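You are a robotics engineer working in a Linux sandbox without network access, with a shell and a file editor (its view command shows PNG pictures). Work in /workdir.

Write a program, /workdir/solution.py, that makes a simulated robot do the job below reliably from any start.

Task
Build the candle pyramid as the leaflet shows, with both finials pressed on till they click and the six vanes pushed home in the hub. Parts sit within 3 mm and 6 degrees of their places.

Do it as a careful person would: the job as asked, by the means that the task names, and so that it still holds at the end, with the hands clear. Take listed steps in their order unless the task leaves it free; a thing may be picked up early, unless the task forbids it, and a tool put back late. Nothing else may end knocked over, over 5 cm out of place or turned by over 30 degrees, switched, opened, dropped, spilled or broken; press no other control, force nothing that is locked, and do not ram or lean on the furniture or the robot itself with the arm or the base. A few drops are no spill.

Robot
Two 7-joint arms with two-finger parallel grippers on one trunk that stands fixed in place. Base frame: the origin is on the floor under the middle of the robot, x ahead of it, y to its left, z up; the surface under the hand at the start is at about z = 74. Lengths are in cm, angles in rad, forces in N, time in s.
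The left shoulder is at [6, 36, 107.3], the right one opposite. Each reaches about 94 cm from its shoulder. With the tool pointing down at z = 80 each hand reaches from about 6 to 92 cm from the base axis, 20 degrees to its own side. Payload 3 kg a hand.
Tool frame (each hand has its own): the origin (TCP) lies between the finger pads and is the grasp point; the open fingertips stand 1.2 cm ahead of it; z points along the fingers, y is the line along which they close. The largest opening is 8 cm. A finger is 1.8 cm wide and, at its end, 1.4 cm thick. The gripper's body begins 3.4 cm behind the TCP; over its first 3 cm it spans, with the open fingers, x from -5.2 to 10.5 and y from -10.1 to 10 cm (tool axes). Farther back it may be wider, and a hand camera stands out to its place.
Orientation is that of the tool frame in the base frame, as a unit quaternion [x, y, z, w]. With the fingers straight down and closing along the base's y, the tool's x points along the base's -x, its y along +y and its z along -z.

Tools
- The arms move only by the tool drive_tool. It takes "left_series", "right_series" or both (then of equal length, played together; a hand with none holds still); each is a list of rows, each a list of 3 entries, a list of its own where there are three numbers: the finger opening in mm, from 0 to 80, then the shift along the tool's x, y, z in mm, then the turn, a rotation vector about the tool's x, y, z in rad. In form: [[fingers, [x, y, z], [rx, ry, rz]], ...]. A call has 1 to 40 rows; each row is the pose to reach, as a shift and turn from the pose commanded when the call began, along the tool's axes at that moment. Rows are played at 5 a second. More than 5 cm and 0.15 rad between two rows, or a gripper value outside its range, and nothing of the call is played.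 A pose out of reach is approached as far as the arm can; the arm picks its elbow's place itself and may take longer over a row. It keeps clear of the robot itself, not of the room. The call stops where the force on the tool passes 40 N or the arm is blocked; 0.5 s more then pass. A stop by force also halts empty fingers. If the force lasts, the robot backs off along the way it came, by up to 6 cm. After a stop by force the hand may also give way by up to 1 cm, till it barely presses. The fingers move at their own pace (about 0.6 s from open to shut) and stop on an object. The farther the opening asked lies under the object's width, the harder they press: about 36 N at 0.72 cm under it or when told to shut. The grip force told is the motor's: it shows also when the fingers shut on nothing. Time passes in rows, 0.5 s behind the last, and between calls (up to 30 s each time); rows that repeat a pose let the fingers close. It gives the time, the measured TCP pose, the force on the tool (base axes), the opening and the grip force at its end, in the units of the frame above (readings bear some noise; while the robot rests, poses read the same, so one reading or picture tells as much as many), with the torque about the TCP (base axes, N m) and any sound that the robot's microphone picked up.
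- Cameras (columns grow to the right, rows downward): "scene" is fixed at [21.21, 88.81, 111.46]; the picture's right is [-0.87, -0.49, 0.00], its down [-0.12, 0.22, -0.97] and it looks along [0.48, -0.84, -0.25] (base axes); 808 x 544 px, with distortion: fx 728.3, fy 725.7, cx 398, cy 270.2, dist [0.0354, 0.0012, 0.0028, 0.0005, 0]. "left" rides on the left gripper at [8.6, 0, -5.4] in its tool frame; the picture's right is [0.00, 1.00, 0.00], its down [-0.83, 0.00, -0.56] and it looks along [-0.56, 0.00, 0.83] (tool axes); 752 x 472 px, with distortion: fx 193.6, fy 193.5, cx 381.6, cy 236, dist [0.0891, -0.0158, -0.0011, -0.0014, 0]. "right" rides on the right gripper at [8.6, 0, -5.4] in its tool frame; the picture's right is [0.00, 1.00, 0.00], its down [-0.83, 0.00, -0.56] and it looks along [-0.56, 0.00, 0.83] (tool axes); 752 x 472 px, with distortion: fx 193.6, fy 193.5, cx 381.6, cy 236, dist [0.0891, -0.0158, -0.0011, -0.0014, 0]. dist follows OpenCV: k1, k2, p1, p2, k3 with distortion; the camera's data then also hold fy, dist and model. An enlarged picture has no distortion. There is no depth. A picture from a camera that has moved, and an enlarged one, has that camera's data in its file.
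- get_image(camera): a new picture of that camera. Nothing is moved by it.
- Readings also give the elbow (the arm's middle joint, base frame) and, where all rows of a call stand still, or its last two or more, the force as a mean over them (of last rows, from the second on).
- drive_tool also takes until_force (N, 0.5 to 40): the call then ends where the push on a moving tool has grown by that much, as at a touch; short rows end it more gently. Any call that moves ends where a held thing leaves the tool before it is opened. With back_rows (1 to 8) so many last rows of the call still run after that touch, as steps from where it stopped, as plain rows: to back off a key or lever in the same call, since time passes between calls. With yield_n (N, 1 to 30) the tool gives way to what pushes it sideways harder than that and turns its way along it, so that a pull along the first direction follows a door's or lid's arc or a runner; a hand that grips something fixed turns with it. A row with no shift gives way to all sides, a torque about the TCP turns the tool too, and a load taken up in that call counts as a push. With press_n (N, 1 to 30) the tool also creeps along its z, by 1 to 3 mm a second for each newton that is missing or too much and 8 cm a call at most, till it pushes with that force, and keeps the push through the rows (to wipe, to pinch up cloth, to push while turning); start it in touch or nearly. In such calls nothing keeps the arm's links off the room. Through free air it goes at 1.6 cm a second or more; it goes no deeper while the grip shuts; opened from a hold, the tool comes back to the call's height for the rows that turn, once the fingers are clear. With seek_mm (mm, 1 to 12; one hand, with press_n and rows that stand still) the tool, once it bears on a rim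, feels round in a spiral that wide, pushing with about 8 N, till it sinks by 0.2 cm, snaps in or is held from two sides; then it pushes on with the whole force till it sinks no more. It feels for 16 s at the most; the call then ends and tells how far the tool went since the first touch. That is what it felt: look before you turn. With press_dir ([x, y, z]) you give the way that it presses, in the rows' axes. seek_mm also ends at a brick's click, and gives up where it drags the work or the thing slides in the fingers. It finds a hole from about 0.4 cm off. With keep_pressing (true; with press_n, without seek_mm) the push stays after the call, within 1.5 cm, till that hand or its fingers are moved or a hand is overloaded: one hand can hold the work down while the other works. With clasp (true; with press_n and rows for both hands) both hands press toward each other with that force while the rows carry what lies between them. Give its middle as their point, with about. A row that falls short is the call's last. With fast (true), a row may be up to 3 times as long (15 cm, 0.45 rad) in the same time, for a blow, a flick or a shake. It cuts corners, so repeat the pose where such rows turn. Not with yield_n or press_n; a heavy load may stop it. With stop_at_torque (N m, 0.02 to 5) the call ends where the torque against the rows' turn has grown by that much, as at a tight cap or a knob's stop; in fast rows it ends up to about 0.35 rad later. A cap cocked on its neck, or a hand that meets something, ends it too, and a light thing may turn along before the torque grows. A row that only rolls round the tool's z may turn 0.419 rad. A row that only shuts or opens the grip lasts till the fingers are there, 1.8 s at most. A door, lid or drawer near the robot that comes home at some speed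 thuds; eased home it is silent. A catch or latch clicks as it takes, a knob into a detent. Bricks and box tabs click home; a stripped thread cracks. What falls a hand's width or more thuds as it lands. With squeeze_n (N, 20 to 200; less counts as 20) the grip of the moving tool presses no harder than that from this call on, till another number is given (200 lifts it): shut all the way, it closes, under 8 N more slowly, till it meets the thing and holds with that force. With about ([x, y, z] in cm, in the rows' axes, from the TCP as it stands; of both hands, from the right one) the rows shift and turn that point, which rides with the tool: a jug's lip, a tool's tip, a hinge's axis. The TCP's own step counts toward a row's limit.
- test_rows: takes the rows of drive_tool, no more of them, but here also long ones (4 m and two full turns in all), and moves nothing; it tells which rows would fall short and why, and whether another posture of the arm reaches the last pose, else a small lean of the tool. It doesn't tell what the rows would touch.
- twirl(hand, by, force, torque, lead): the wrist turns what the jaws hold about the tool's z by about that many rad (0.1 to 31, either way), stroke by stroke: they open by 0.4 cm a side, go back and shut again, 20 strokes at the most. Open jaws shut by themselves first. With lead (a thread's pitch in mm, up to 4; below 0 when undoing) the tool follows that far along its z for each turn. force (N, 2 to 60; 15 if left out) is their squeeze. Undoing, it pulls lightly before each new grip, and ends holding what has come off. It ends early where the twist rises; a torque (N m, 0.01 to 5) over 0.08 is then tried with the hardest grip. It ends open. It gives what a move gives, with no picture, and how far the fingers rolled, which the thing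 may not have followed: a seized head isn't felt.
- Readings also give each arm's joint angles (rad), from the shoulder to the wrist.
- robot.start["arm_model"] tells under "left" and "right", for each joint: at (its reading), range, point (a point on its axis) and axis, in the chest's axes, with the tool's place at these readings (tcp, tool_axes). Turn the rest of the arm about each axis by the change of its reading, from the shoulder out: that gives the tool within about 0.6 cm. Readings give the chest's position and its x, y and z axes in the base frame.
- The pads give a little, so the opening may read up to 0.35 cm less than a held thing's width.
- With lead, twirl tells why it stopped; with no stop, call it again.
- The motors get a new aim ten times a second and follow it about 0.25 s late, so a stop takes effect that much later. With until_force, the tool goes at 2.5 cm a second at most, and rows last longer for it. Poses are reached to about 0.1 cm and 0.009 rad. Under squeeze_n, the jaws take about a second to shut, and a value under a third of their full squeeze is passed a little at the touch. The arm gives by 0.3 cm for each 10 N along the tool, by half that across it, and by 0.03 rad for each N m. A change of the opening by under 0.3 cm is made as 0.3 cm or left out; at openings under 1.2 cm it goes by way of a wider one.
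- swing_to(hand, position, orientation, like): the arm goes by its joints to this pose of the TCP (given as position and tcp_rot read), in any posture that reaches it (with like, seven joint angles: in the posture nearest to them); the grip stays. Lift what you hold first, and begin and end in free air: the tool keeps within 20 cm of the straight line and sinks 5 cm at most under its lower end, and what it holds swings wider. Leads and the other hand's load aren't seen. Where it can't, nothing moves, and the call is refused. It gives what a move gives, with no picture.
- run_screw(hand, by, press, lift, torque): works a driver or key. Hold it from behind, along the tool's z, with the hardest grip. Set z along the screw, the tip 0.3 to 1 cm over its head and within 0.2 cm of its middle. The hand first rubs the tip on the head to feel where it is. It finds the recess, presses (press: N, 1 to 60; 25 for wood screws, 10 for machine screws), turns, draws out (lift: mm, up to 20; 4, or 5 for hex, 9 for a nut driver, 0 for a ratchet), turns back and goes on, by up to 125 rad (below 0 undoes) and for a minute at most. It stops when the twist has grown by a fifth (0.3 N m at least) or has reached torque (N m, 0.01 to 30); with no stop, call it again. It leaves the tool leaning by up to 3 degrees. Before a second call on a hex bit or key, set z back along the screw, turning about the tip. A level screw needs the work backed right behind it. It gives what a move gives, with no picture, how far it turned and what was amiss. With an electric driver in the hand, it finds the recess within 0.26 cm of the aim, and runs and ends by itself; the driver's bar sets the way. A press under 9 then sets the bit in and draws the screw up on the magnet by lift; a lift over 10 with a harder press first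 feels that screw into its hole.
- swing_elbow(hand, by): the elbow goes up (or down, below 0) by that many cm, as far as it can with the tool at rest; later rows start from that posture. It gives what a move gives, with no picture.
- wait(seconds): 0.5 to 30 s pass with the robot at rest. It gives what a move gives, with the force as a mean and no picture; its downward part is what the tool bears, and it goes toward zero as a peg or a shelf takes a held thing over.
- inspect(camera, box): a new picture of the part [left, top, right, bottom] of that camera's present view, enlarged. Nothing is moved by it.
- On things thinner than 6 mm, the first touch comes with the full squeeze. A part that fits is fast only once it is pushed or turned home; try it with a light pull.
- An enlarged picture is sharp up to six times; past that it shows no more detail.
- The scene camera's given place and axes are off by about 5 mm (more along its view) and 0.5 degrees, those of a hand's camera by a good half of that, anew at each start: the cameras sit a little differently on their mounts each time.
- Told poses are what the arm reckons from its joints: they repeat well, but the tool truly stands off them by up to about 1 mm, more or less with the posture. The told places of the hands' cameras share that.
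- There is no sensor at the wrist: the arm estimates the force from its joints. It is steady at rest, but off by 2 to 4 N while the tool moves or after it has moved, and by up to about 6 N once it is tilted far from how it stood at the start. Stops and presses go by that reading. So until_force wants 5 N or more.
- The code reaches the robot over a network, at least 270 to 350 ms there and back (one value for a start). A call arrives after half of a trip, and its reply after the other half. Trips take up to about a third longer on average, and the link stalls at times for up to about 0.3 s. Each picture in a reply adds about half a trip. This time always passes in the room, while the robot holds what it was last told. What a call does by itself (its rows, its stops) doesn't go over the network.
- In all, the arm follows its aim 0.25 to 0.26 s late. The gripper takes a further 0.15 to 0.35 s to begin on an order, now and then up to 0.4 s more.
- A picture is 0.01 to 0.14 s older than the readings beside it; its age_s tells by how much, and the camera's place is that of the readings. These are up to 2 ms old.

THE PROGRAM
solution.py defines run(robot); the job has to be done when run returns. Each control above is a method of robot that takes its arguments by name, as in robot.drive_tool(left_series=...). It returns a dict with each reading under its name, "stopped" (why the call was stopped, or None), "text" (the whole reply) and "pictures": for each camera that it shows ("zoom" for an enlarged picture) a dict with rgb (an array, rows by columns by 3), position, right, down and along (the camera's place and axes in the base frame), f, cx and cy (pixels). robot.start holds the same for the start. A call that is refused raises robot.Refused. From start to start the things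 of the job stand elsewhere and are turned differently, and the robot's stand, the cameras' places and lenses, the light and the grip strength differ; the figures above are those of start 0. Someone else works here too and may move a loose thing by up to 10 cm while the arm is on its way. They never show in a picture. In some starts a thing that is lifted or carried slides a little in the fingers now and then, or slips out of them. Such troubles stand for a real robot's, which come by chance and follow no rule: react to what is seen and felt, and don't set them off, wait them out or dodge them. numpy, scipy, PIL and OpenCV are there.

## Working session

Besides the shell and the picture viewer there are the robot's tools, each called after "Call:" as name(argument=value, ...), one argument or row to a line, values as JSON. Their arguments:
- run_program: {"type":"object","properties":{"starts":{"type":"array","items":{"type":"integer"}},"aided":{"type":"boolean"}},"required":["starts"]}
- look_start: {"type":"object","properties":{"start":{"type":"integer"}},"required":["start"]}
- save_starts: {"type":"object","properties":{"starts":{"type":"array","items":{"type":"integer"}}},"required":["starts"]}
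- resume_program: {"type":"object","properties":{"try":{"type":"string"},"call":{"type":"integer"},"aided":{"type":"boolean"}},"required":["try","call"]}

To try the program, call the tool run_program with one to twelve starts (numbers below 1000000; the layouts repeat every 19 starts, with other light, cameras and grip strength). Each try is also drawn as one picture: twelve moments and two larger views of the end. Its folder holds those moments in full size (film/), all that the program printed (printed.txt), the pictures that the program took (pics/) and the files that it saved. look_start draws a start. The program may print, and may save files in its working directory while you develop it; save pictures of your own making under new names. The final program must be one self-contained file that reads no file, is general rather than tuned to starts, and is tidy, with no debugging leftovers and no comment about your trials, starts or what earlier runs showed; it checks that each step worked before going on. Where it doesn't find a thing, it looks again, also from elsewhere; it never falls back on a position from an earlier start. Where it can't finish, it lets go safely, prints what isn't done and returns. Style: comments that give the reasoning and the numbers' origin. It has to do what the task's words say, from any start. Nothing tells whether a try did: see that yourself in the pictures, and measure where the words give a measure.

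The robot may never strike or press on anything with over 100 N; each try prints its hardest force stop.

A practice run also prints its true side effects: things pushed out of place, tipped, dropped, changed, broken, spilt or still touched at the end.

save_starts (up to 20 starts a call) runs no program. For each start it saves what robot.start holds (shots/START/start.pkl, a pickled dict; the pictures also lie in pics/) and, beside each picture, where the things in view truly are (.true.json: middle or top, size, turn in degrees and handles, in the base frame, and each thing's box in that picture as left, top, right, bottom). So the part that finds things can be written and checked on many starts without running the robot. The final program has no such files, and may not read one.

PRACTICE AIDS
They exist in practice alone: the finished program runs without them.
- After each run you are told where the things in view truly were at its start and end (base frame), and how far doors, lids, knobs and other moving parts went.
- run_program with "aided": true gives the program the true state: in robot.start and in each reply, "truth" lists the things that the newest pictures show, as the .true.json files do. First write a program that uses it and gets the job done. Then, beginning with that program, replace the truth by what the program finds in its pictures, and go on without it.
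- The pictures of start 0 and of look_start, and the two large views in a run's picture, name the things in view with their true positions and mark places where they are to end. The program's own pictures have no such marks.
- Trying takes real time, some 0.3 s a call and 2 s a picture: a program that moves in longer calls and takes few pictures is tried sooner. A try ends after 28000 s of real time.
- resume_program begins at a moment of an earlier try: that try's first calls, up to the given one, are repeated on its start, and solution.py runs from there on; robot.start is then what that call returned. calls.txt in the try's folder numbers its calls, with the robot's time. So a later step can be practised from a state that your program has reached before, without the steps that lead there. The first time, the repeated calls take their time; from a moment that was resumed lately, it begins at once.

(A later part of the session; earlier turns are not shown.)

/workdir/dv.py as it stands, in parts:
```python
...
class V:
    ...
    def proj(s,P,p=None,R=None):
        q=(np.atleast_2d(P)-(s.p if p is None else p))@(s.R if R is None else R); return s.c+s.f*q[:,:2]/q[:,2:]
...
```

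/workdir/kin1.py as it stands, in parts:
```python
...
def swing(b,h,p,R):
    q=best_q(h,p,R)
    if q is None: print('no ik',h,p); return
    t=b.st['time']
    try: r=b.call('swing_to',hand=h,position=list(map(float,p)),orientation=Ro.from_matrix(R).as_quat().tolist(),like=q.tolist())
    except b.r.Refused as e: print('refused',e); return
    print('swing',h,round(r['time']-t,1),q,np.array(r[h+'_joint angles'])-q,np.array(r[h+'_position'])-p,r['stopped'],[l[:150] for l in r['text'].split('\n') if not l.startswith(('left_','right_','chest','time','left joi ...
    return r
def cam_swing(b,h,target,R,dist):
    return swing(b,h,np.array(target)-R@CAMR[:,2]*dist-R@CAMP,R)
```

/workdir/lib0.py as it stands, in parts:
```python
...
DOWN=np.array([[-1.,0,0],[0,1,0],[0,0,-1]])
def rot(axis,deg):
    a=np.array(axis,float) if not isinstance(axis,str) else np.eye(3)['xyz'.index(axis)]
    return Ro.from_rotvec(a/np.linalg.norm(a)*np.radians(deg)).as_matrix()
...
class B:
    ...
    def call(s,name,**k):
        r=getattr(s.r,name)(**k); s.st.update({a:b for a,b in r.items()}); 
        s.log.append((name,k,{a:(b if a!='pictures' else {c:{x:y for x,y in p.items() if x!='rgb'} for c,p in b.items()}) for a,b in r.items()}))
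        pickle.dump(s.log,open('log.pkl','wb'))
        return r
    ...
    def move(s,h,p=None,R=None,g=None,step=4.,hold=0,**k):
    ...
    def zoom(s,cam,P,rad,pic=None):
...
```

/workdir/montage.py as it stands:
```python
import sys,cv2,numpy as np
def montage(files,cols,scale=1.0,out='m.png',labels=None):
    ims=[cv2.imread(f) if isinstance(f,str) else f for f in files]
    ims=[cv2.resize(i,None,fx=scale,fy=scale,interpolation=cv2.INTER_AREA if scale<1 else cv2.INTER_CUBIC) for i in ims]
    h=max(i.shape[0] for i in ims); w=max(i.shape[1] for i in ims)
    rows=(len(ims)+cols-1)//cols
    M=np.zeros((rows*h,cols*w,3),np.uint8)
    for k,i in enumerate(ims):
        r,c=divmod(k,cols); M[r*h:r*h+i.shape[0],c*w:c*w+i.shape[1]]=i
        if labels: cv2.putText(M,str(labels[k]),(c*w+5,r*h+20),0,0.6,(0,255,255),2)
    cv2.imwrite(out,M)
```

```bash
cd /workdir; grep -n "refused\|gap\|STOP\|no ik" runs/005_start3/printed.txt | cut -c1-150; python3 -c "
from montage import *
import glob
f=sorted(glob.glob('runs/005_start3/pics/*zoom*.png'))
print(len(f),[x[-12:-9] for x in f])
montage(f[0:9],3,0.7,'tmp/a.png',[x[-12:-9] for x in f[0:9]])
montage(f[9:],5,0.42,'tmp/b.png',[x[-12:-9] for x in f[9:]])
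"
```

```text
13:gap 1.72 26.3 [48.83, 37.88, 77.8]
19:gap 1.39 26.2 [56.39, 17.95, 79.3]
25:gap 1.49 25.9 [73.47, 29.95, 87.33]
33:gap 0.59 25.8 [73.37, 8.0, 89.35]
42:gap 1.65 26.0 [71.02, -5.47, 75.41]
44:refused it found no way there; nothing moved
49:STOP stopped in row 11 (right hand): the force on the tool passed its limit at 40 N (the readings are from after the stop); the commanded pose is n
50:gap 5.45 25.9 [77.89, -17.68, 75.65]
52:refused it found no way there; nothing moved
27 ['006', '007', '011', '015', '016', '020', '021', '027', '031', '045', '046', '065', '067', '086', '088', '090', '091', '109', '111', '113', '114', '132', '135', '136', '152', '155', '156']
```

View /workdir/tmp/a.png

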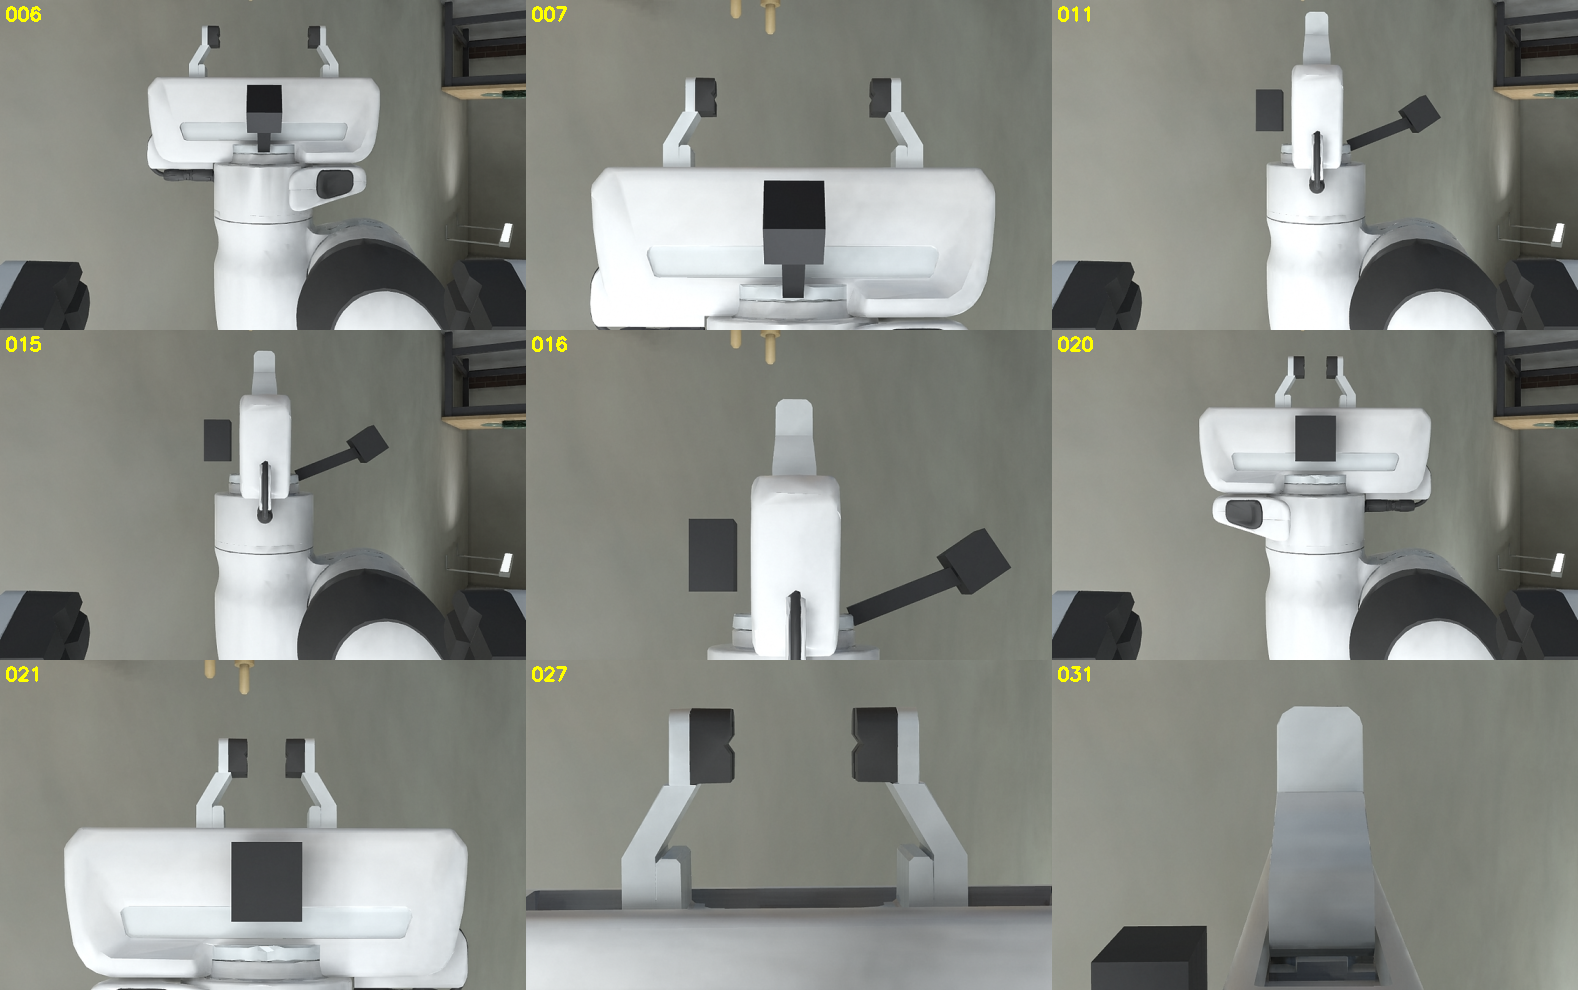

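View /workdir/tmp/b.png

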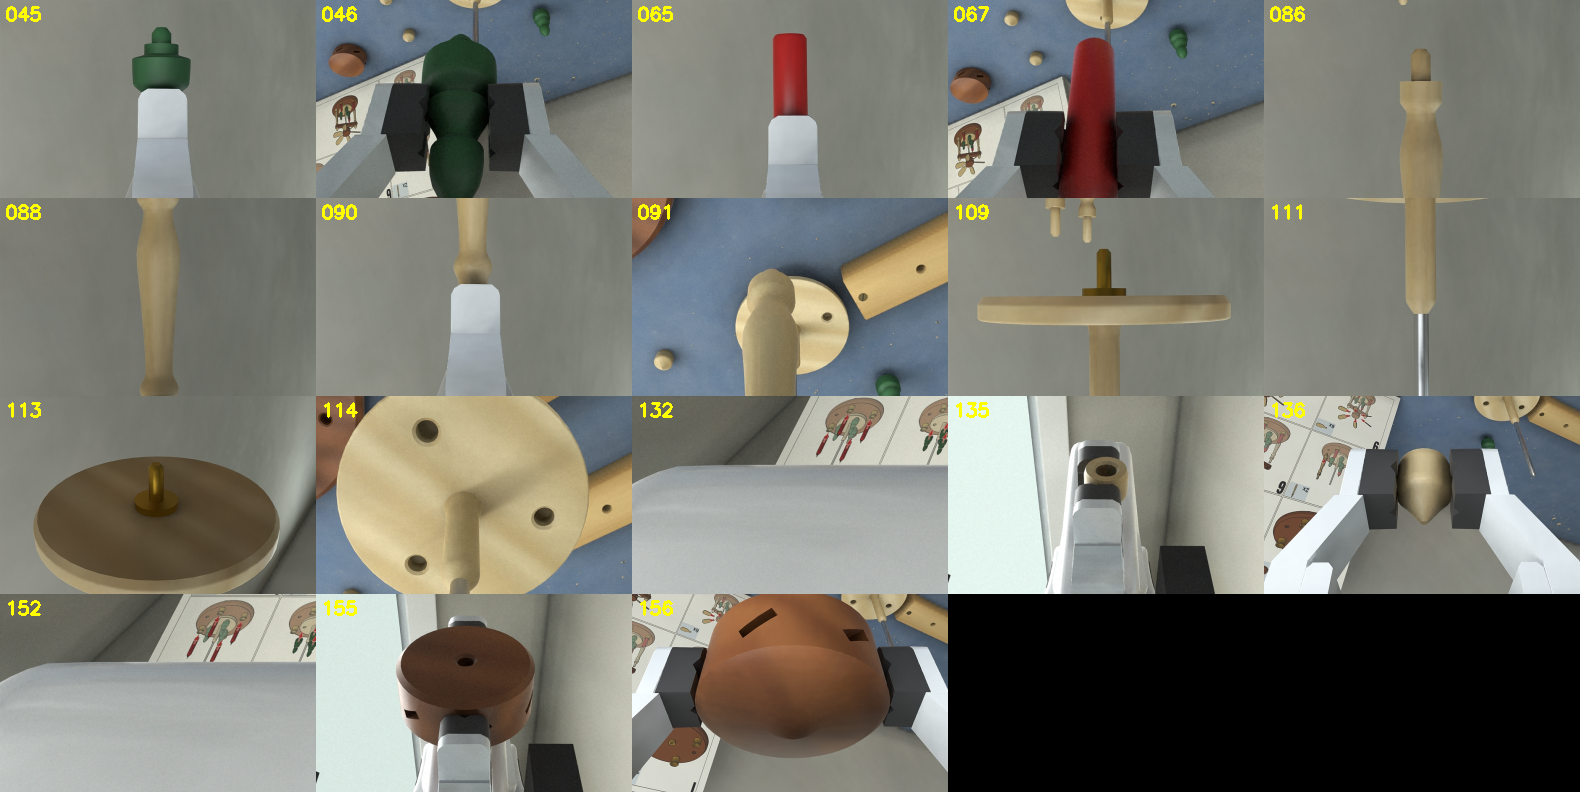

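```bash
cd /workdir
cat > rect.py <<'E'
from dv import *
from montage import montage
def rect(png,P,ex,ez,x0,x1,z0,z1,k,step=1):
    v=V(png); X,Z=np.meshgrid(np.arange(x0,x1,1/k),np.arange(z1,z0,-1/k))
    Q=np.array(P)+X[...,None]*ex+Z[...,None]*np.array(ez); u=v.proj(Q.reshape(-1,3)).reshape(X.shape+(2,)).astype('f4')
    im=cv2.remap(v.bgr,u[...,0],u[...,1],cv2.INTER_LINEAR)
    for g in np.arange(np.ceil(x0/step)*step,x1,step): c=int(round((g-x0)*k)); im[::3,min(c,im.shape[1]-1)]=(0,255,255); cv2.putText(im,f'{g:g}',(c+1,10),0,.35,(0,0,255))
    for g in np.arange(np.ceil(z0/step)*step,z1,step): c=min(int(round((z1-g)*k)),im.shape[0]-1); im[c,::3]=(0,255,255); cv2.putText(im,f'{g:g}',(0,c-1),0,.35,(0,0,255))
    return im
E
python3 - <<'E'
from rect import *
D='runs/005_start3/pics/%03d_zoom.png'
P=[60,15,100]; ex=np.array([np.cos(np.radians(-30)),np.sin(np.radians(-30)),0]); ez=[0,0,1]
a=rect(D%15,P,ex,ez,-12,8,-2,22,30,2); b=rect(D%20,P,ex,ez,-12,12,-2,22,30,2)
c=rect(D%27,P,ex,ez,-5,5,-2,5,70); d=rect(D%31,P,ex,ez,-5,5,-2,5,70)
cv2.imwrite('tmp/a.png',np.vstack([np.pad(np.hstack([a,b]),((0,0),(0,80),(0,0))),np.hstack([c,d])]))
E
```

```text
(no output)
```

View /workdir/tmp/a.png

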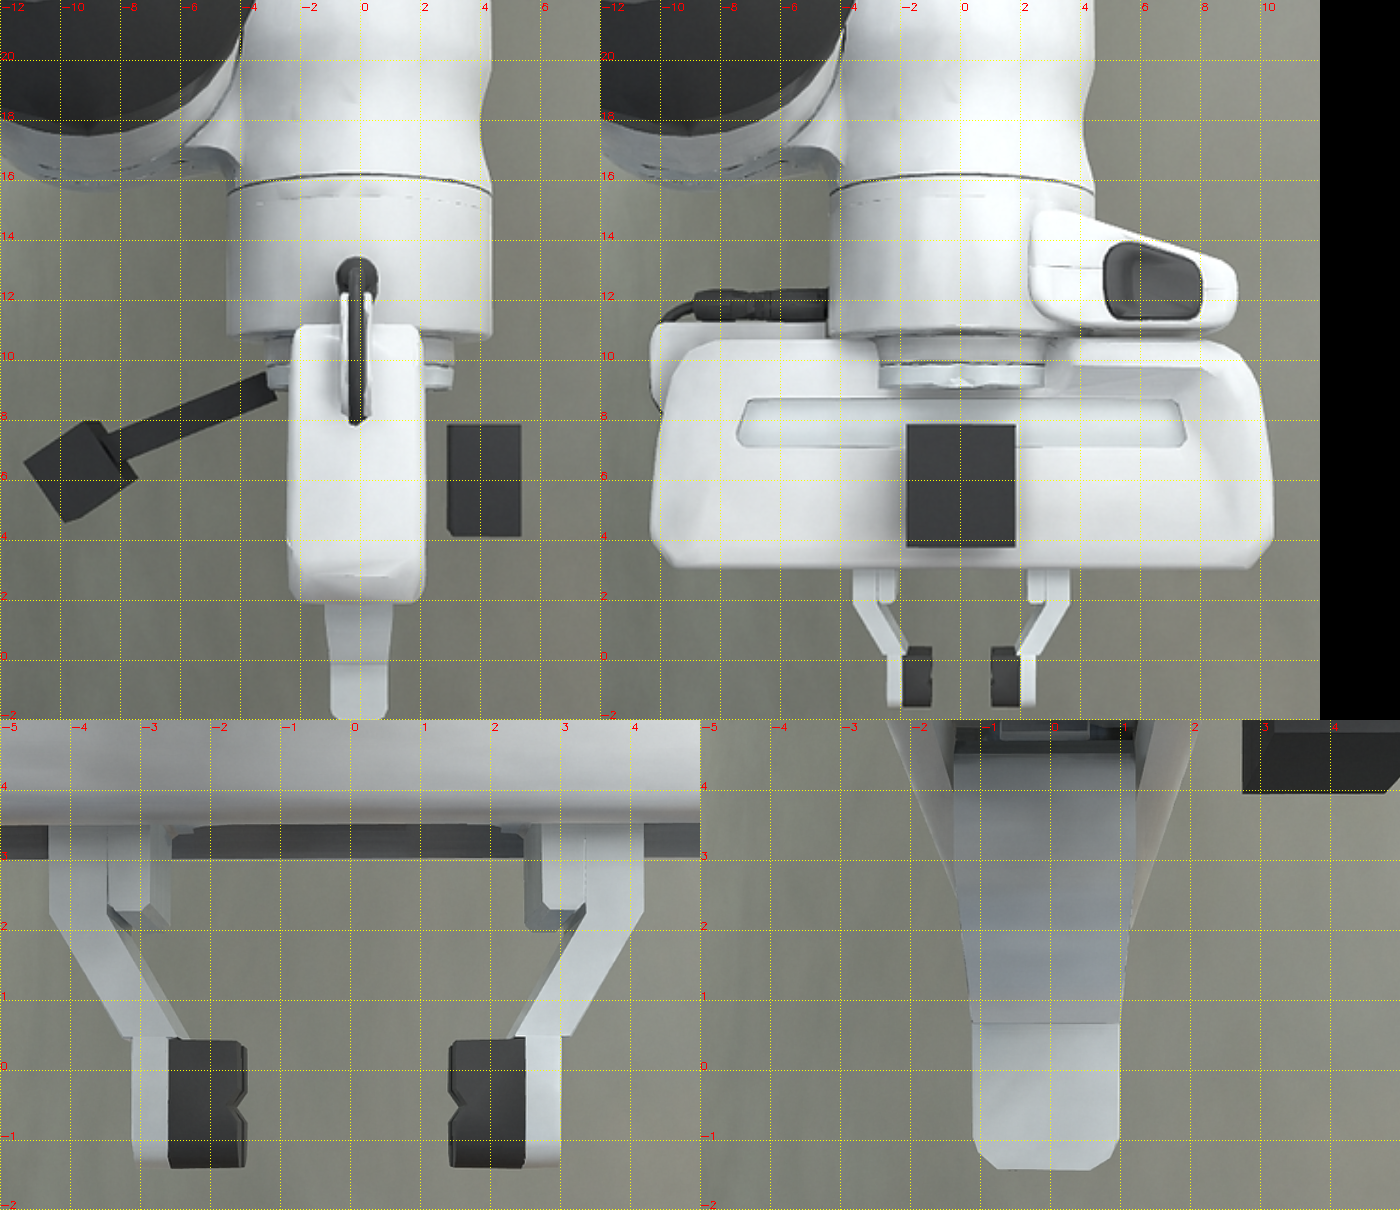

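```bash
cd /workdir
python3 - <<'E'
from rect import *
D='runs/005_start3/pics/%03d_zoom.png'
P=[60,15,108]; ex=np.array([np.cos(np.radians(-30)),np.sin(np.radians(-30)),0]); ez=[0,0,1]
k=80
ims=[rect(D%45,P,ex,ez,-1.6,1.6,-4.5,.5,k,.5),rect(D%65,P,ex,ez,-1.2,1.2,-5,0,k,.5),rect(D%86,P,ex,ez,-1.2,1.2,-12.5,-7.5,k,.5),rect(D%88,P,ex,ez,-1.2,1.2,-8.5,-3.5,k,.5),rect(D%90,P,ex,ez,-1.2,1.2,-4.5,.5,k,.5),rect(D%111,P,ex,ez,-1.2,1.2,-11.5,-6.5,k,.5)]
a=np.hstack([i[:400] for i in ims])
b=rect(D%109,P,ex,ez,-5.6,5.6,-15.8,-11.3,k,.5)
D='runs/003_start0/pics/%03d_zoom.png'
def sc(n,P,*a):
    v=V(D%n); d=np.array(P)-v.p; e=np.array([d[1],-d[0],0]); e/=np.linalg.norm(e); return rect(D%n,P,e,ez,*a)
c=[sc(15,[88.6,4,74],-1.8,1.8,-.5,6,k,.5),sc(13,[78.5,35,75.5],-1.4,1.4,8.2,14.7,k,.5),sc(17,[61.4,33,74.8],-1.4,1.4,0,6.5,k,.5),sc(18,[73.5,-24.3,74],-3.2,3.2,-2,4.5,k,.5)]
c=np.hstack([i[:520] for i in c]); W=max(x.shape[1] for x in(a,b,c))
cv2.imwrite('tmp/a.png',np.vstack([np.pad(x,((0,0),(0,W-x.shape[1]),(0,0))) for x in(a,b,c)]))
E
```

```text
(no output)
```

View /workdir/tmp/a.png

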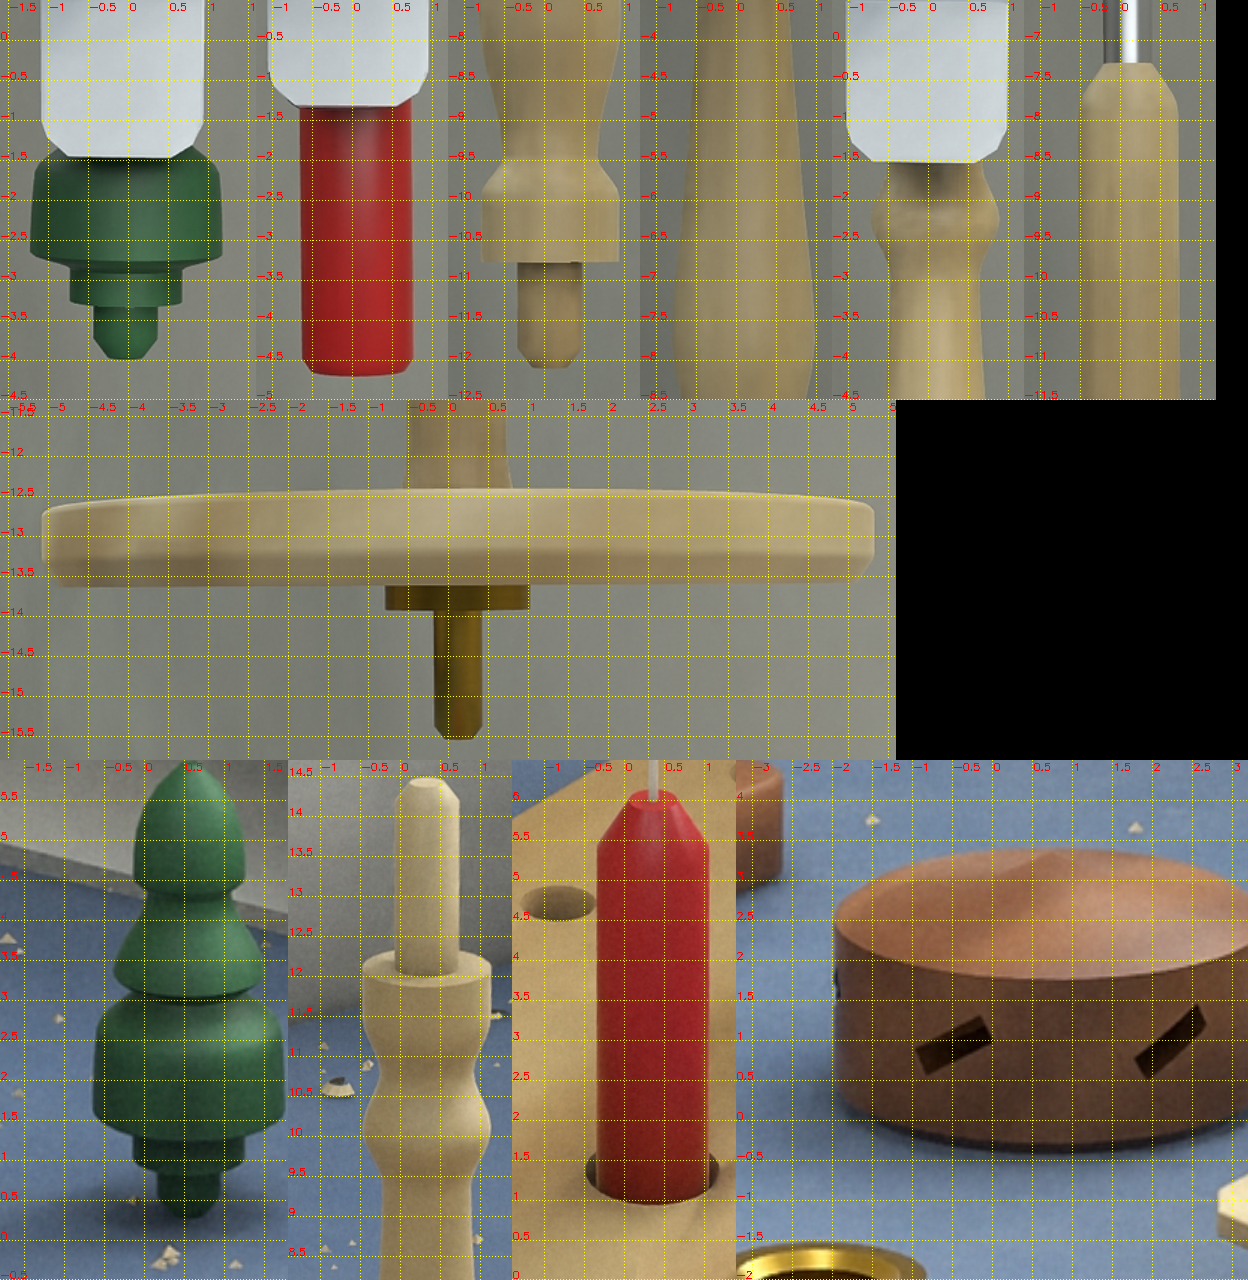

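```bash
cd /workdir
cat > e4.py <<'E'
def run(robot):
    b=B(robot)
    c=np.array([81.1,3.8]); a=np.radians(99+50)
    cup=np.r_[c+7.4*np.array([np.cos(a),np.sin(a)]),78.0]
    R=rot('z',149-90-180)@DOWN
    print(cup)
    swing(b,'right',[45,-30,108],DOWN)
    b.grip['left']=40; b.move('left',hold=4)
    swing(b,'left',cup+[0,0,18],R)
    b.move('left',cup+[0,0,3],R); b.move('left',cup,R,until_force=8); 
    r=b.move('left',g=0,hold=6,squeeze_n=200); print('gap',r['left_finger_gap'],r['left_finger_force'],r['left_position'])
    r=b.call('wait',seconds=1); print(r['left_mean force'],r['left_ft_torque'])
    b.move('left',cup+[0,0,1.5],R,step=.3)
    r=b.call('wait',seconds=1); print(r['left_mean force'],r['left_ft_torque'],r['left_position'],r['left_finger_gap'])
    b.zoom('left',[81,4,77],10)
    r=b.move('left',cup+[-14,-4,1.5],R,step=1); print(r['left_ft_force'])
    r=b.move('left',cup+[-14,-4,0],R,step=.3); print(r['left_ft_force'])
    b.zoom('left',[67,0,77],10)
    r=b.move('left',g=40,hold=6)
    b.move('left',cup+[-14,-4,15],R)
    # pure joint test for swing path timing
    swing(b,'left',[50,30,105],DOWN)
E
cat lib0.py kin1.py e4.py > solution.py
```

```text
(no output)
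```

Call:
run_program(
  starts=[4],
)

```text
start 4: the program ran to its end; ended at 35 s after 16 calls; force stops 0; side effects: none; picture: runs/006_start4/film.png
truly, at the start (base frame, cm): candle pyramid base middle [81.1, 3.8, 75.9], turned 99.0 degrees; pyramid turntable middle [93.0, 26.5, 82.3], turned -30.0 degrees; little green tree middle [59.8, 22.9, 76.8], turned -116.0 degrees; little green tree middle [60.2, 1.5, 76.8], turned 32.0 degrees; little green tree middle [76.3, 40.1, 76.8], turned -24.0 degrees; red candle middle [66.4, 33.0, 77.7], turned -90.0 degrees; red candle middle [66.4, 28.0, 77.7], turned -90.0 degrees; red candle middle [66.4, 23.0, 77.7], turned -90.0 degrees; red candle middle [66.4, 18.0, 77.7], turned -90.0 degrees; pale pyramid post middle [83.5, 30.0, 82.5], turned -90.0 degrees; pale pyramid post middle [83.5, 35.0, 82.5], turned -90.0 degrees; pyramid crossbar middle [83.9, -46.8, 74.7], turned 67.0 degrees; fan hub middle [79.2, -16.1, 75.2], turned -70.0 degrees; fan vane middle [68.3, -18.0, 75.4], turned 0.0 degrees; fan vane middle [68.3, -23.0, 75.4], turned 0.0 degrees; fan vane middle [68.3, -28.0, 75.4], turned 0.0 degrees
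truly, at the end (base frame, cm): candle pyramid base middle [67.1, -0.1, 75.9], turned 101.0 degrees; pyramid turntable middle [93.0, 26.5, 82.3], turned -30.0 degrees; little green tree middle [59.8, 22.9, 76.8], turned -116.0 degrees; little green tree middle [54.8, 0.7, 75.0], turned 126.0 degrees; little green tree middle [76.3, 40.1, 76.8], turned -24.0 degrees; red candle middle [66.4, 33.0, 77.7], turned -90.0 degrees; red candle middle [66.4, 28.0, 77.7], turned -90.0 degrees; red candle middle [66.4, 23.0, 77.7], turned -90.0 degrees; red candle middle [66.4, 18.0, 77.7], turned -90.0 degrees; pale pyramid post middle [83.5, 30.0, 82.5], turned -90.0 degrees; pale pyramid post middle [83.5, 35.0, 82.5], turned -90.0 degrees; pyramid crossbar middle [83.9, -46.8, 74.7], turned 67.0 degrees; fan hub middle [79.2, -16.1, 75.2], turned -70.0 degrees; fan vane middle [68.3, -18.0, 75.4], turned 0.0 degrees; fan vane middle [68.3, -23.0, 75.4], turned 0.0 degrees; fan vane middle [68.3, -28.0, 75.4], turned 0.0 degrees
[74.757  7.611 78.   ]
swing right 1.8 [-0.006 -0.483  0.146  2.529  0.076  1.092  0.089] [ 0.006 -0.    -0.006  0.002 -0.003 -0.001  0.004] [-0.03  0.    0.  ] None []
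swing left 3.9 [ 0.413  0.732 -0.031  1.271  0.023  1.139 -1.731] [-0.006 -0.001  0.01   0.003 -0.011 -0.005  0.005] [ 0.003 -0.021 -0.07 ] None []
gap 2.23 34.8 [74.69, 7.71, 77.92]
[-0.38, -1.53, 1.08] [0.24, 0.3, 0.17]
[0.64, -0.93, -2.97] [0.32, 0.24, 0.04] [74.75, 7.64, 79.5] 2.23
[-0.4, -1.2, -3.2]
[0.2, -1.6, 0.3]
swing left 3.3 [ 0.046 -0.287  0.087  2.439  0.029  0.988  0.112] [ 0.015 -0.001 -0.017  0.004  0.001 -0.005 -0.002] [-0.01  0.04 -0.01] None []
```

```bash
cd /workdir
cat > e5.py <<'E'
def run(robot):
    b=B(robot)
    base=[t for t in robot.start['truth'] if 'base' in t['name']][0]
    C=np.array(base['centre'][:2]+[76.5])
    import io,contextlib
    with contextlib.redirect_stdout(io.StringIO()):
      swing(b,'right',[42,-30,108],DOWN)
      for h,s in (('left',1),('right',-1)):
        for x,y,z,yaw,t in [(40,28,105,0,0),(55,10,105,55,0),(68,28,104,0,0),(60,32,105,-70,0),(58,18,105,-175,0)]:
            swing(b,h,[x,s*y,z],rot('z',s*yaw)@rot('y',t)@DOWN)
            b.call('inspect',camera=h,box=[0,0,752,472])
            if C[0]<56: b.zoom(h,C,9.5) if yaw!=-70 or 1 else 0
        if C[0]<56:
            for az,tilt,d in [(0,0,24),(70,0,24),(-70,0,24),(0,25,26),(0,-12,26),(-140*s,0,26)]:
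                cam_swing(b,h,C,rot('z',az)@rot('y',tilt)@DOWN,d); b.zoom(h,C,9.5)
        swing(b,h,[42,s*30,108],DOWN)
        if C[0]<56:
            for box in ([170,285,370,411],[393,285,593,411]): b.call('inspect',camera=h,box=box)
            for g in (40,0):
                b.move(h,g=g,hold=5); b.call('inspect',camera=h,box=[281,285,481,411] if g==0 else [241,260,521,436])
            b.move(h,g=80,hold=2)
E
cat lib0.py kin1.py e5.py > solution.py
```

```text
(no output)
```

Call:
run_program(
  starts=[3,6,8,13,15,16],
  aided=true,
)

```text
start 3: the program ran to its end; ended at 113 s after 71 calls; force stops 0; side effects: none; picture: runs/007_start3/film.png
truly, at the start (base frame, cm): candle pyramid base middle [51.7, -0.5, 75.9], turned -133.0 degrees; pyramid turntable middle [73.4, 8.0, 82.3], turned 54.0 degrees; little green tree middle [48.9, 37.9, 76.8], turned -50.0 degrees; little green tree middle [84.4, 12.5, 76.8], turned -140.0 degrees; little green tree middle [81.1, 38.1, 76.8], turned -103.0 degrees; red candle middle [56.4, 33.0, 77.7], turned -90.0 degrees; red candle middle [56.4, 28.0, 77.7], turned -90.0 degrees; red candle middle [56.4, 23.0, 77.7], turned -90.0 degrees; red candle middle [56.4, 18.0, 77.7], turned -90.0 degrees; pale pyramid post middle [73.5, 30.0, 82.5], turned -90.0 degrees; pale pyramid post middle [73.5, 35.0, 82.5], turned -90.0 degrees; pyramid crossbar middle [72.7, -29.5, 74.7], turned 169.0 degrees; fan hub middle [77.9, -17.7, 75.2], turned -70.0 degrees; fan vane middle [58.3, -18.0, 75.4], turned 0.0 degrees; fan vane middle [58.3, -23.0, 75.4], turned 0.0 degrees; fan vane middle [58.3, -28.0, 75.4], turned 0.0 degrees
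truly, at the end (base frame, cm): candle pyramid base middle [51.7, -0.5, 75.9], turned -133.0 degrees; pyramid turntable middle [73.4, 8.0, 82.3], turned 54.0 degrees; little green tree middle [48.9, 37.9, 76.8], turned -50.0 degrees; little green tree middle [84.4, 12.5, 76.8], turned -140.0 degrees; little green tree middle [81.1, 38.1, 76.8], turned -103.0 degrees; red candle middle [56.4, 33.0, 77.7], turned -90.0 degrees; red candle middle [56.4, 28.0, 77.7], turned -90.0 degrees; red candle middle [56.4, 23.0, 77.7], turned -90.0 degrees; red candle middle [56.4, 18.0, 77.7], turned -90.0 degrees; pale pyramid post middle [73.5, 30.0, 82.5], turned -90.0 degrees; pale pyramid post middle [73.5, 35.0, 82.5], turned -90.0 degrees; pyramid crossbar middle [72.7, -29.5, 74.7], turned 169.0 degrees; fan hub middle [77.9, -17.7, 75.2], turned -70.0 degrees; fan vane middle [58.3, -18.0, 75.4], turned 0.0 degrees; fan vane middle [58.3, -23.0, 75.4], turned 0.0 degrees; fan vane middle [58.3, -28.0, 75.4], turned 0.0 degrees

start 6: the program ran to its end; ended at 117 s after 71 calls; force stops 0; side effects: none; picture: runs/007_start6/film.png
truly, at the start (base frame, cm): candle pyramid base middle [44.7, 2.2, 75.9], turned 20.0 degrees; pyramid turntable middle [80.1, 21.3, 81.9], turned 145.0 degrees; little green tree middle [49.3, 28.2, 76.8], turned 45.0 degrees; little green tree middle [82.9, 10.7, 76.8], turned -85.0 degrees; little green tree middle [78.3, 38.5, 76.8], turned -174.0 degrees; red candle middle [56.4, 38.0, 77.7], turned -90.0 degrees; red candle middle [56.4, 33.0, 77.7], turned -90.0 degrees; red candle middle [56.4, 28.0, 77.7], turned -90.0 degrees; red candle middle [56.4, 23.0, 77.7], turned -90.0 degrees; pale pyramid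 post middle [73.5, 35.0, 82.5], turned -90.0 degrees; pale pyramid post middle [73.5, 40.0, 82.5], turned -90.0 degrees; pyramid crossbar middle [74.7, -40.8, 74.7], turned -87.0 degrees; fan hub middle [76.4, -12.6, 75.2], turned -63.0 degrees; fan vane middle [58.3, -13.0, 75.4], turned 0.0 degrees; fan vane middle [58.3, -18.0, 75.4], turned 0.0 degrees; fan vane middle [58.3, -23.0, 75.4], turned 0.0 degrees
truly, at the end (base frame, cm): candle pyramid base middle [44.7, 2.2, 75.9], turned 20.0 degrees; pyramid turntable middle [80.1, 21.3, 81.9], turned 145.0 degrees; little green tree middle [49.3, 28.2, 76.8], turned 45.0 degrees; little green tree middle [82.9, 10.7, 76.8], turned -85.0 degrees; little green tree middle [78.3, 38.5, 76.8], turned -174.0 degrees; red candle middle [56.4, 38.0, 77.7], turned -90.0 degrees; red candle middle [56.4, 33.0, 77.7], turned -90.0 degrees; red candle middle [56.4, 28.0, 77.7], turned -90.0 degrees; red candle middle [56.4, 23.0, 77.7], turned -90.0 degrees; pale pyramid post middle [73.5, 35.0, 82.5], turned -90.0 degrees; pale pyramid post middle [73.5, 40.0, 82.5], turned -90.0 degrees; pyramid crossbar middle [74.7, -40.8, 74.7], turned -87.0 degrees; fan hub middle [76.4, -12.6, 75.2], turned -63.0 degrees; fan vane middle [58.3, -13.0, 75.4], turned 0.0 degrees; fan vane middle [58.3, -18.0, 75.4], turned 0.0 degrees; fan vane middle [58.3, -23.0, 75.4], turned 0.0 degrees

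start 8: the program ran to its end; ended at 116 s after 71 calls; force stops 0; side effects: none; picture: runs/007_start8/film.png
truly, at the start (base frame, cm): candle pyramid base middle [47.1, 4.1, 75.9], turned -120.0 degrees; pyramid turntable middle [85.2, 15.0, 82.3], turned -19.0 degrees; little green tree middle [71.5, 16.8, 76.8], turned -43.0 degrees; little green tree middle [82.5, 24.1, 76.8], turned -95.0 degrees; little green tree middle [52.1, 24.4, 76.8], turned -121.0 degrees; red candle middle [56.4, 38.0, 77.7], turned -90.0 degrees; red candle middle [56.4, 33.0, 77.7], turned -90.0 degrees; red candle middle [56.4, 28.0, 77.7], turned -90.0 degrees; red candle middle [56.4, 23.0, 77.7], turned -90.0 degrees; pale pyramid post middle [73.5, 35.0, 82.5], turned -90.0 degrees; pale pyramid post middle [73.5, 40.0, 82.5], turned -90.0 degrees; pyramid crossbar middle [79.3, -2.0, 74.7], turned -97.0 degrees; fan hub middle [68.6, -17.9, 75.2], turned -67.0 degrees; fan vane middle [58.9, -12.9, 75.4], turned -4.0 degrees; fan vane middle [58.3, -18.0, 75.4], turned 0.0 degrees; fan vane middle [58.6, -22.9, 75.4], turned -3.0 degrees
truly, at the end (base frame, cm): candle pyramid base middle [47.1, 4.1, 75.9], turned -120.0 degrees; pyramid turntable middle [85.2, 15.0, 82.3], turned -19.0 degrees; little green tree middle [71.5, 16.8, 76.8], turned -43.0 degrees; little green tree middle [82.5, 24.1, 76.8], turned -95.0 degrees; little green tree middle [52.1, 24.4, 76.8], turned -121.0 degrees; red candle middle [56.4, 38.0, 77.7], turned -90.0 degrees; red candle middle [56.4, 33.0, 77.7], turned -90.0 degrees; red candle middle [56.4, 28.0, 77.7], turned -90.0 degrees; red candle middle [56.4, 23.0, 77.7], turned -90.0 degrees; pale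 pyramid post middle [73.5, 35.0, 82.5], turned -90.0 degrees; pale pyramid post middle [73.5, 40.0, 82.5], turned -90.0 degrees; pyramid crossbar middle [79.3, -2.0, 74.7], turned -97.0 degrees; fan hub middle [68.6, -17.9, 75.2], turned -67.0 degrees; fan vane middle [58.9, -12.9, 75.4], turned -4.0 degrees; fan vane middle [58.3, -18.0, 75.4], turned 0.0 degrees; fan vane middle [58.6, -22.9, 75.4], turned -3.0 degrees

start 13: the program ran to its end; ended at 112 s after 71 calls; force stops 0; side effects: none; picture: runs/007_start13/film.png
truly, at the start (base frame, cm): candle pyramid base middle [50.6, 0.3, 75.9], turned -179.0 degrees; pyramid turntable middle [77.6, 14.6, 82.3], turned -169.0 degrees; little green tree middle [62.0, 28.4, 76.8], turned 112.0 degrees; little green tree middle [65.1, 12.6, 76.8], turned -47.0 degrees; little green tree middle [64.8, 41.0, 76.8], turned -102.0 degrees; red candle middle [51.4, 33.0, 77.7], turned -90.0 degrees; red candle middle [51.4, 28.0, 77.7], turned -90.0 degrees; red candle middle [51.4, 23.0, 77.7], turned -90.0 degrees; red candle middle [51.4, 18.0, 77.7], turned -90.0 degrees; pale pyramid post middle [68.5, 30.0, 82.5], turned -90.0 degrees; pale pyramid post middle [68.5, 35.0, 82.5], turned -90.0 degrees; pyramid crossbar middle [67.2, -48.9, 74.7], turned -85.0 degrees; fan hub middle [69.6, -19.4, 75.2], turned -105.0 degrees; fan vane middle [53.3, -18.0, 75.4], turned 0.0 degrees; fan vane middle [53.3, -23.0, 75.4], turned 0.0 degrees; fan vane middle [53.3, -28.0, 75.4], turned 0.0 degrees
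truly, at the end (base frame, cm): candle pyramid base middle [50.6, 0.3, 75.9], turned -179.0 degrees; pyramid turntable middle [77.6, 14.6, 82.3], turned -169.0 degrees; little green tree middle [62.0, 28.4, 76.8], turned 112.0 degrees; little green tree middle [65.1, 12.6, 76.8], turned -47.0 degrees; little green tree middle [64.8, 41.0, 76.8], turned -102.0 degrees; red candle middle [51.4, 33.0, 77.7], turned -90.0 degrees; red candle middle [51.4, 28.0, 77.7], turned -90.0 degrees; red candle middle [51.4, 23.0, 77.7], turned -90.0 degrees; red candle middle [51.4, 18.0, 77.7], turned -90.0 degrees; pale pyramid post middle [68.5, 30.0, 82.5], turned -90.0 degrees; pale pyramid post middle [68.5, 35.0, 82.5], turned -90.0 degrees; pyramid crossbar middle [67.2, -48.9, 74.7], turned -85.0 degrees; fan hub middle [69.6, -19.4, 75.2], turned -105.0 degrees; fan vane middle [53.3, -18.0, 75.4], turned 0.0 degrees; fan vane middle [53.3, -23.0, 75.4], turned 0.0 degrees; fan vane middle [53.3, -28.0, 75.4], turned 0.0 degrees

start 15: the program ran to its end; ended at 116 s after 71 calls; force stops 0; side effects: none; picture: runs/007_start15/film.png
truly, at the start (base frame, cm): candle pyramid base middle [37.7, 1.1, 75.9], turned -8.0 degrees; pyramid turntable middle [71.5, 23.8, 83.5], turned 167.0 degrees; little green tree middle [61.5, 5.6, 76.8], turned -87.0 degrees; little green tree middle [72.2, 47.5, 76.8], turned -78.0 degrees; little green tree middle [69.9, 7.2, 76.8], turned -1.0 degrees; red candle middle [51.4, 38.0, 77.7], turned -90.0 degrees; red candle middle [51.4, 33.0, 77.7], turned -90.0 degrees; red candle middle [51.4, 28.0, 77.7], turned -90.0 degrees; red candle middle [51.4, 23.0, 77.7], turned -90.0 degrees; pale pyramid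 post middle [68.5, 35.0, 82.5], turned -90.0 degrees; pale pyramid post middle [68.5, 40.0, 82.5], turned -90.0 degrees; pyramid crossbar middle [70.1, -39.5, 74.7], turned 103.0 degrees; fan hub middle [66.2, -6.6, 75.2], turned -85.0 degrees; fan vane middle [53.3, -13.0, 75.4], turned 0.0 degrees; fan vane middle [53.3, -18.0, 75.4], turned 0.0 degrees; fan vane middle [53.3, -23.0, 75.4], turned 0.0 degrees
truly, at the end (base frame, cm): candle pyramid base middle [37.7, 1.1, 75.9], turned -8.0 degrees; pyramid turntable middle [71.5, 23.8, 83.5], turned 167.0 degrees; little green tree middle [61.5, 5.6, 76.8], turned -87.0 degrees; little green tree middle [72.2, 47.5, 76.8], turned -78.0 degrees; little green tree middle [69.9, 7.2, 76.8], turned -1.0 degrees; red candle middle [51.4, 38.0, 77.7], turned -90.0 degrees; red candle middle [51.4, 33.0, 77.7], turned -90.0 degrees; red candle middle [51.4, 28.0, 77.7], turned -90.0 degrees; red candle middle [51.4, 23.0, 77.7], turned -90.0 degrees; pale pyramid post middle [68.5, 35.0, 82.5], turned -90.0 degrees; pale pyramid post middle [68.5, 40.0, 82.5], turned -90.0 degrees; pyramid crossbar middle [70.1, -39.5, 74.7], turned 103.0 degrees; fan hub middle [66.2, -6.6, 75.2], turned -85.0 degrees; fan vane middle [53.3, -13.0, 75.4], turned 0.0 degrees; fan vane middle [53.3, -18.0, 75.4], turned 0.0 degrees; fan vane middle [53.3, -23.0, 75.4], turned 0.0 degrees

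start 16: the program ran to its end; ended at 116 s after 71 calls; force stops 0; side effects: none; picture: runs/007_start16/film.png
truly, at the start (base frame, cm): candle pyramid base middle [45.5, 4.4, 75.9], turned -56.0 degrees; pyramid turntable middle [74.7, 20.5, 82.0], turned 86.0 degrees; little green tree middle [47.4, 23.1, 76.8], turned -23.0 degrees; little green tree middle [80.4, 24.5, 76.8], turned 48.0 degrees; little green tree middle [42.8, 32.1, 76.8], turned 122.0 degrees; red candle middle [51.4, 38.0, 77.7], turned -90.0 degrees; red candle middle [51.4, 33.0, 77.7], turned -90.0 degrees; red candle middle [51.4, 28.0, 77.7], turned -90.0 degrees; red candle middle [51.4, 23.0, 77.7], turned -90.0 degrees; pale pyramid post middle [68.5, 35.0, 82.5], turned -90.0 degrees; pale pyramid post middle [68.5, 40.0, 82.5], turned -90.0 degrees; pyramid crossbar middle [71.6, -26.9, 74.7], turned -84.0 degrees; fan hub middle [63.7, -14.9, 75.2], turned -97.0 degrees; fan vane middle [53.3, -13.0, 75.4], turned 0.0 degrees; fan vane middle [53.3, -18.0, 75.4], turned 0.0 degrees; fan vane middle [53.3, -23.0, 75.4], turned 0.0 degrees
truly, at the end (base frame, cm): candle pyramid base middle [45.5, 4.4, 75.9], turned -56.0 degrees; pyramid turntable middle [74.7, 20.5, 82.0], turned 86.0 degrees; little green tree middle [47.4, 23.1, 76.8], turned -23.0 degrees; little green tree middle [80.4, 24.5, 76.8], turned 48.0 degrees; little green tree middle [42.8, 32.1, 76.8], turned 122.0 degrees; red candle middle [51.4, 38.0, 77.7], turned -90.0 degrees; red candle middle [51.4, 33.0, 77.7], turned -90.0 degrees; red candle middle [51.4, 28.0, 77.7], turned -90.0 degrees; red candle middle [51.4, 23.0, 77.7], turned -90.0 degrees; pale pyramid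 post middle [68.5, 35.0, 82.5], turned -90.0 degrees; pale pyramid post middle [68.5, 40.0, 82.5], turned -90.0 degrees; pyramid crossbar middle [71.6, -26.9, 74.7], turned -84.0 degrees; fan hub middle [63.7, -14.9, 75.2], turned -97.0 degrees; fan vane middle [53.3, -13.0, 75.4], turned 0.0 degrees; fan vane middle [53.3, -18.0, 75.4], turned 0.0 degrees; fan vane middle [53.3, -23.0, 75.4], turned 0.0 degrees
```

```bash
cd /workdir; ls runs
```

```text
002_start4
003_start0
004_start8
005_start3
006_start4
007_start13
007_start15
007_start16
007_start3
007_start6
007_start8
```

```bash
cd /workdir
sed -i 's/C\[0\]<56/False/g' e5.py; cat lib0.py kin1.py e5.py > solution.py; python3 -c "
from montage import *
import glob
o=[]
for s in (3,16):
    f=sorted(glob.glob(f'runs/007_start{s}/pics/*zoom*.png')); o+=[f[17],f[19]]
montage(o,2,1,'tmp/a.png')
"
```

```text
(no output)
```

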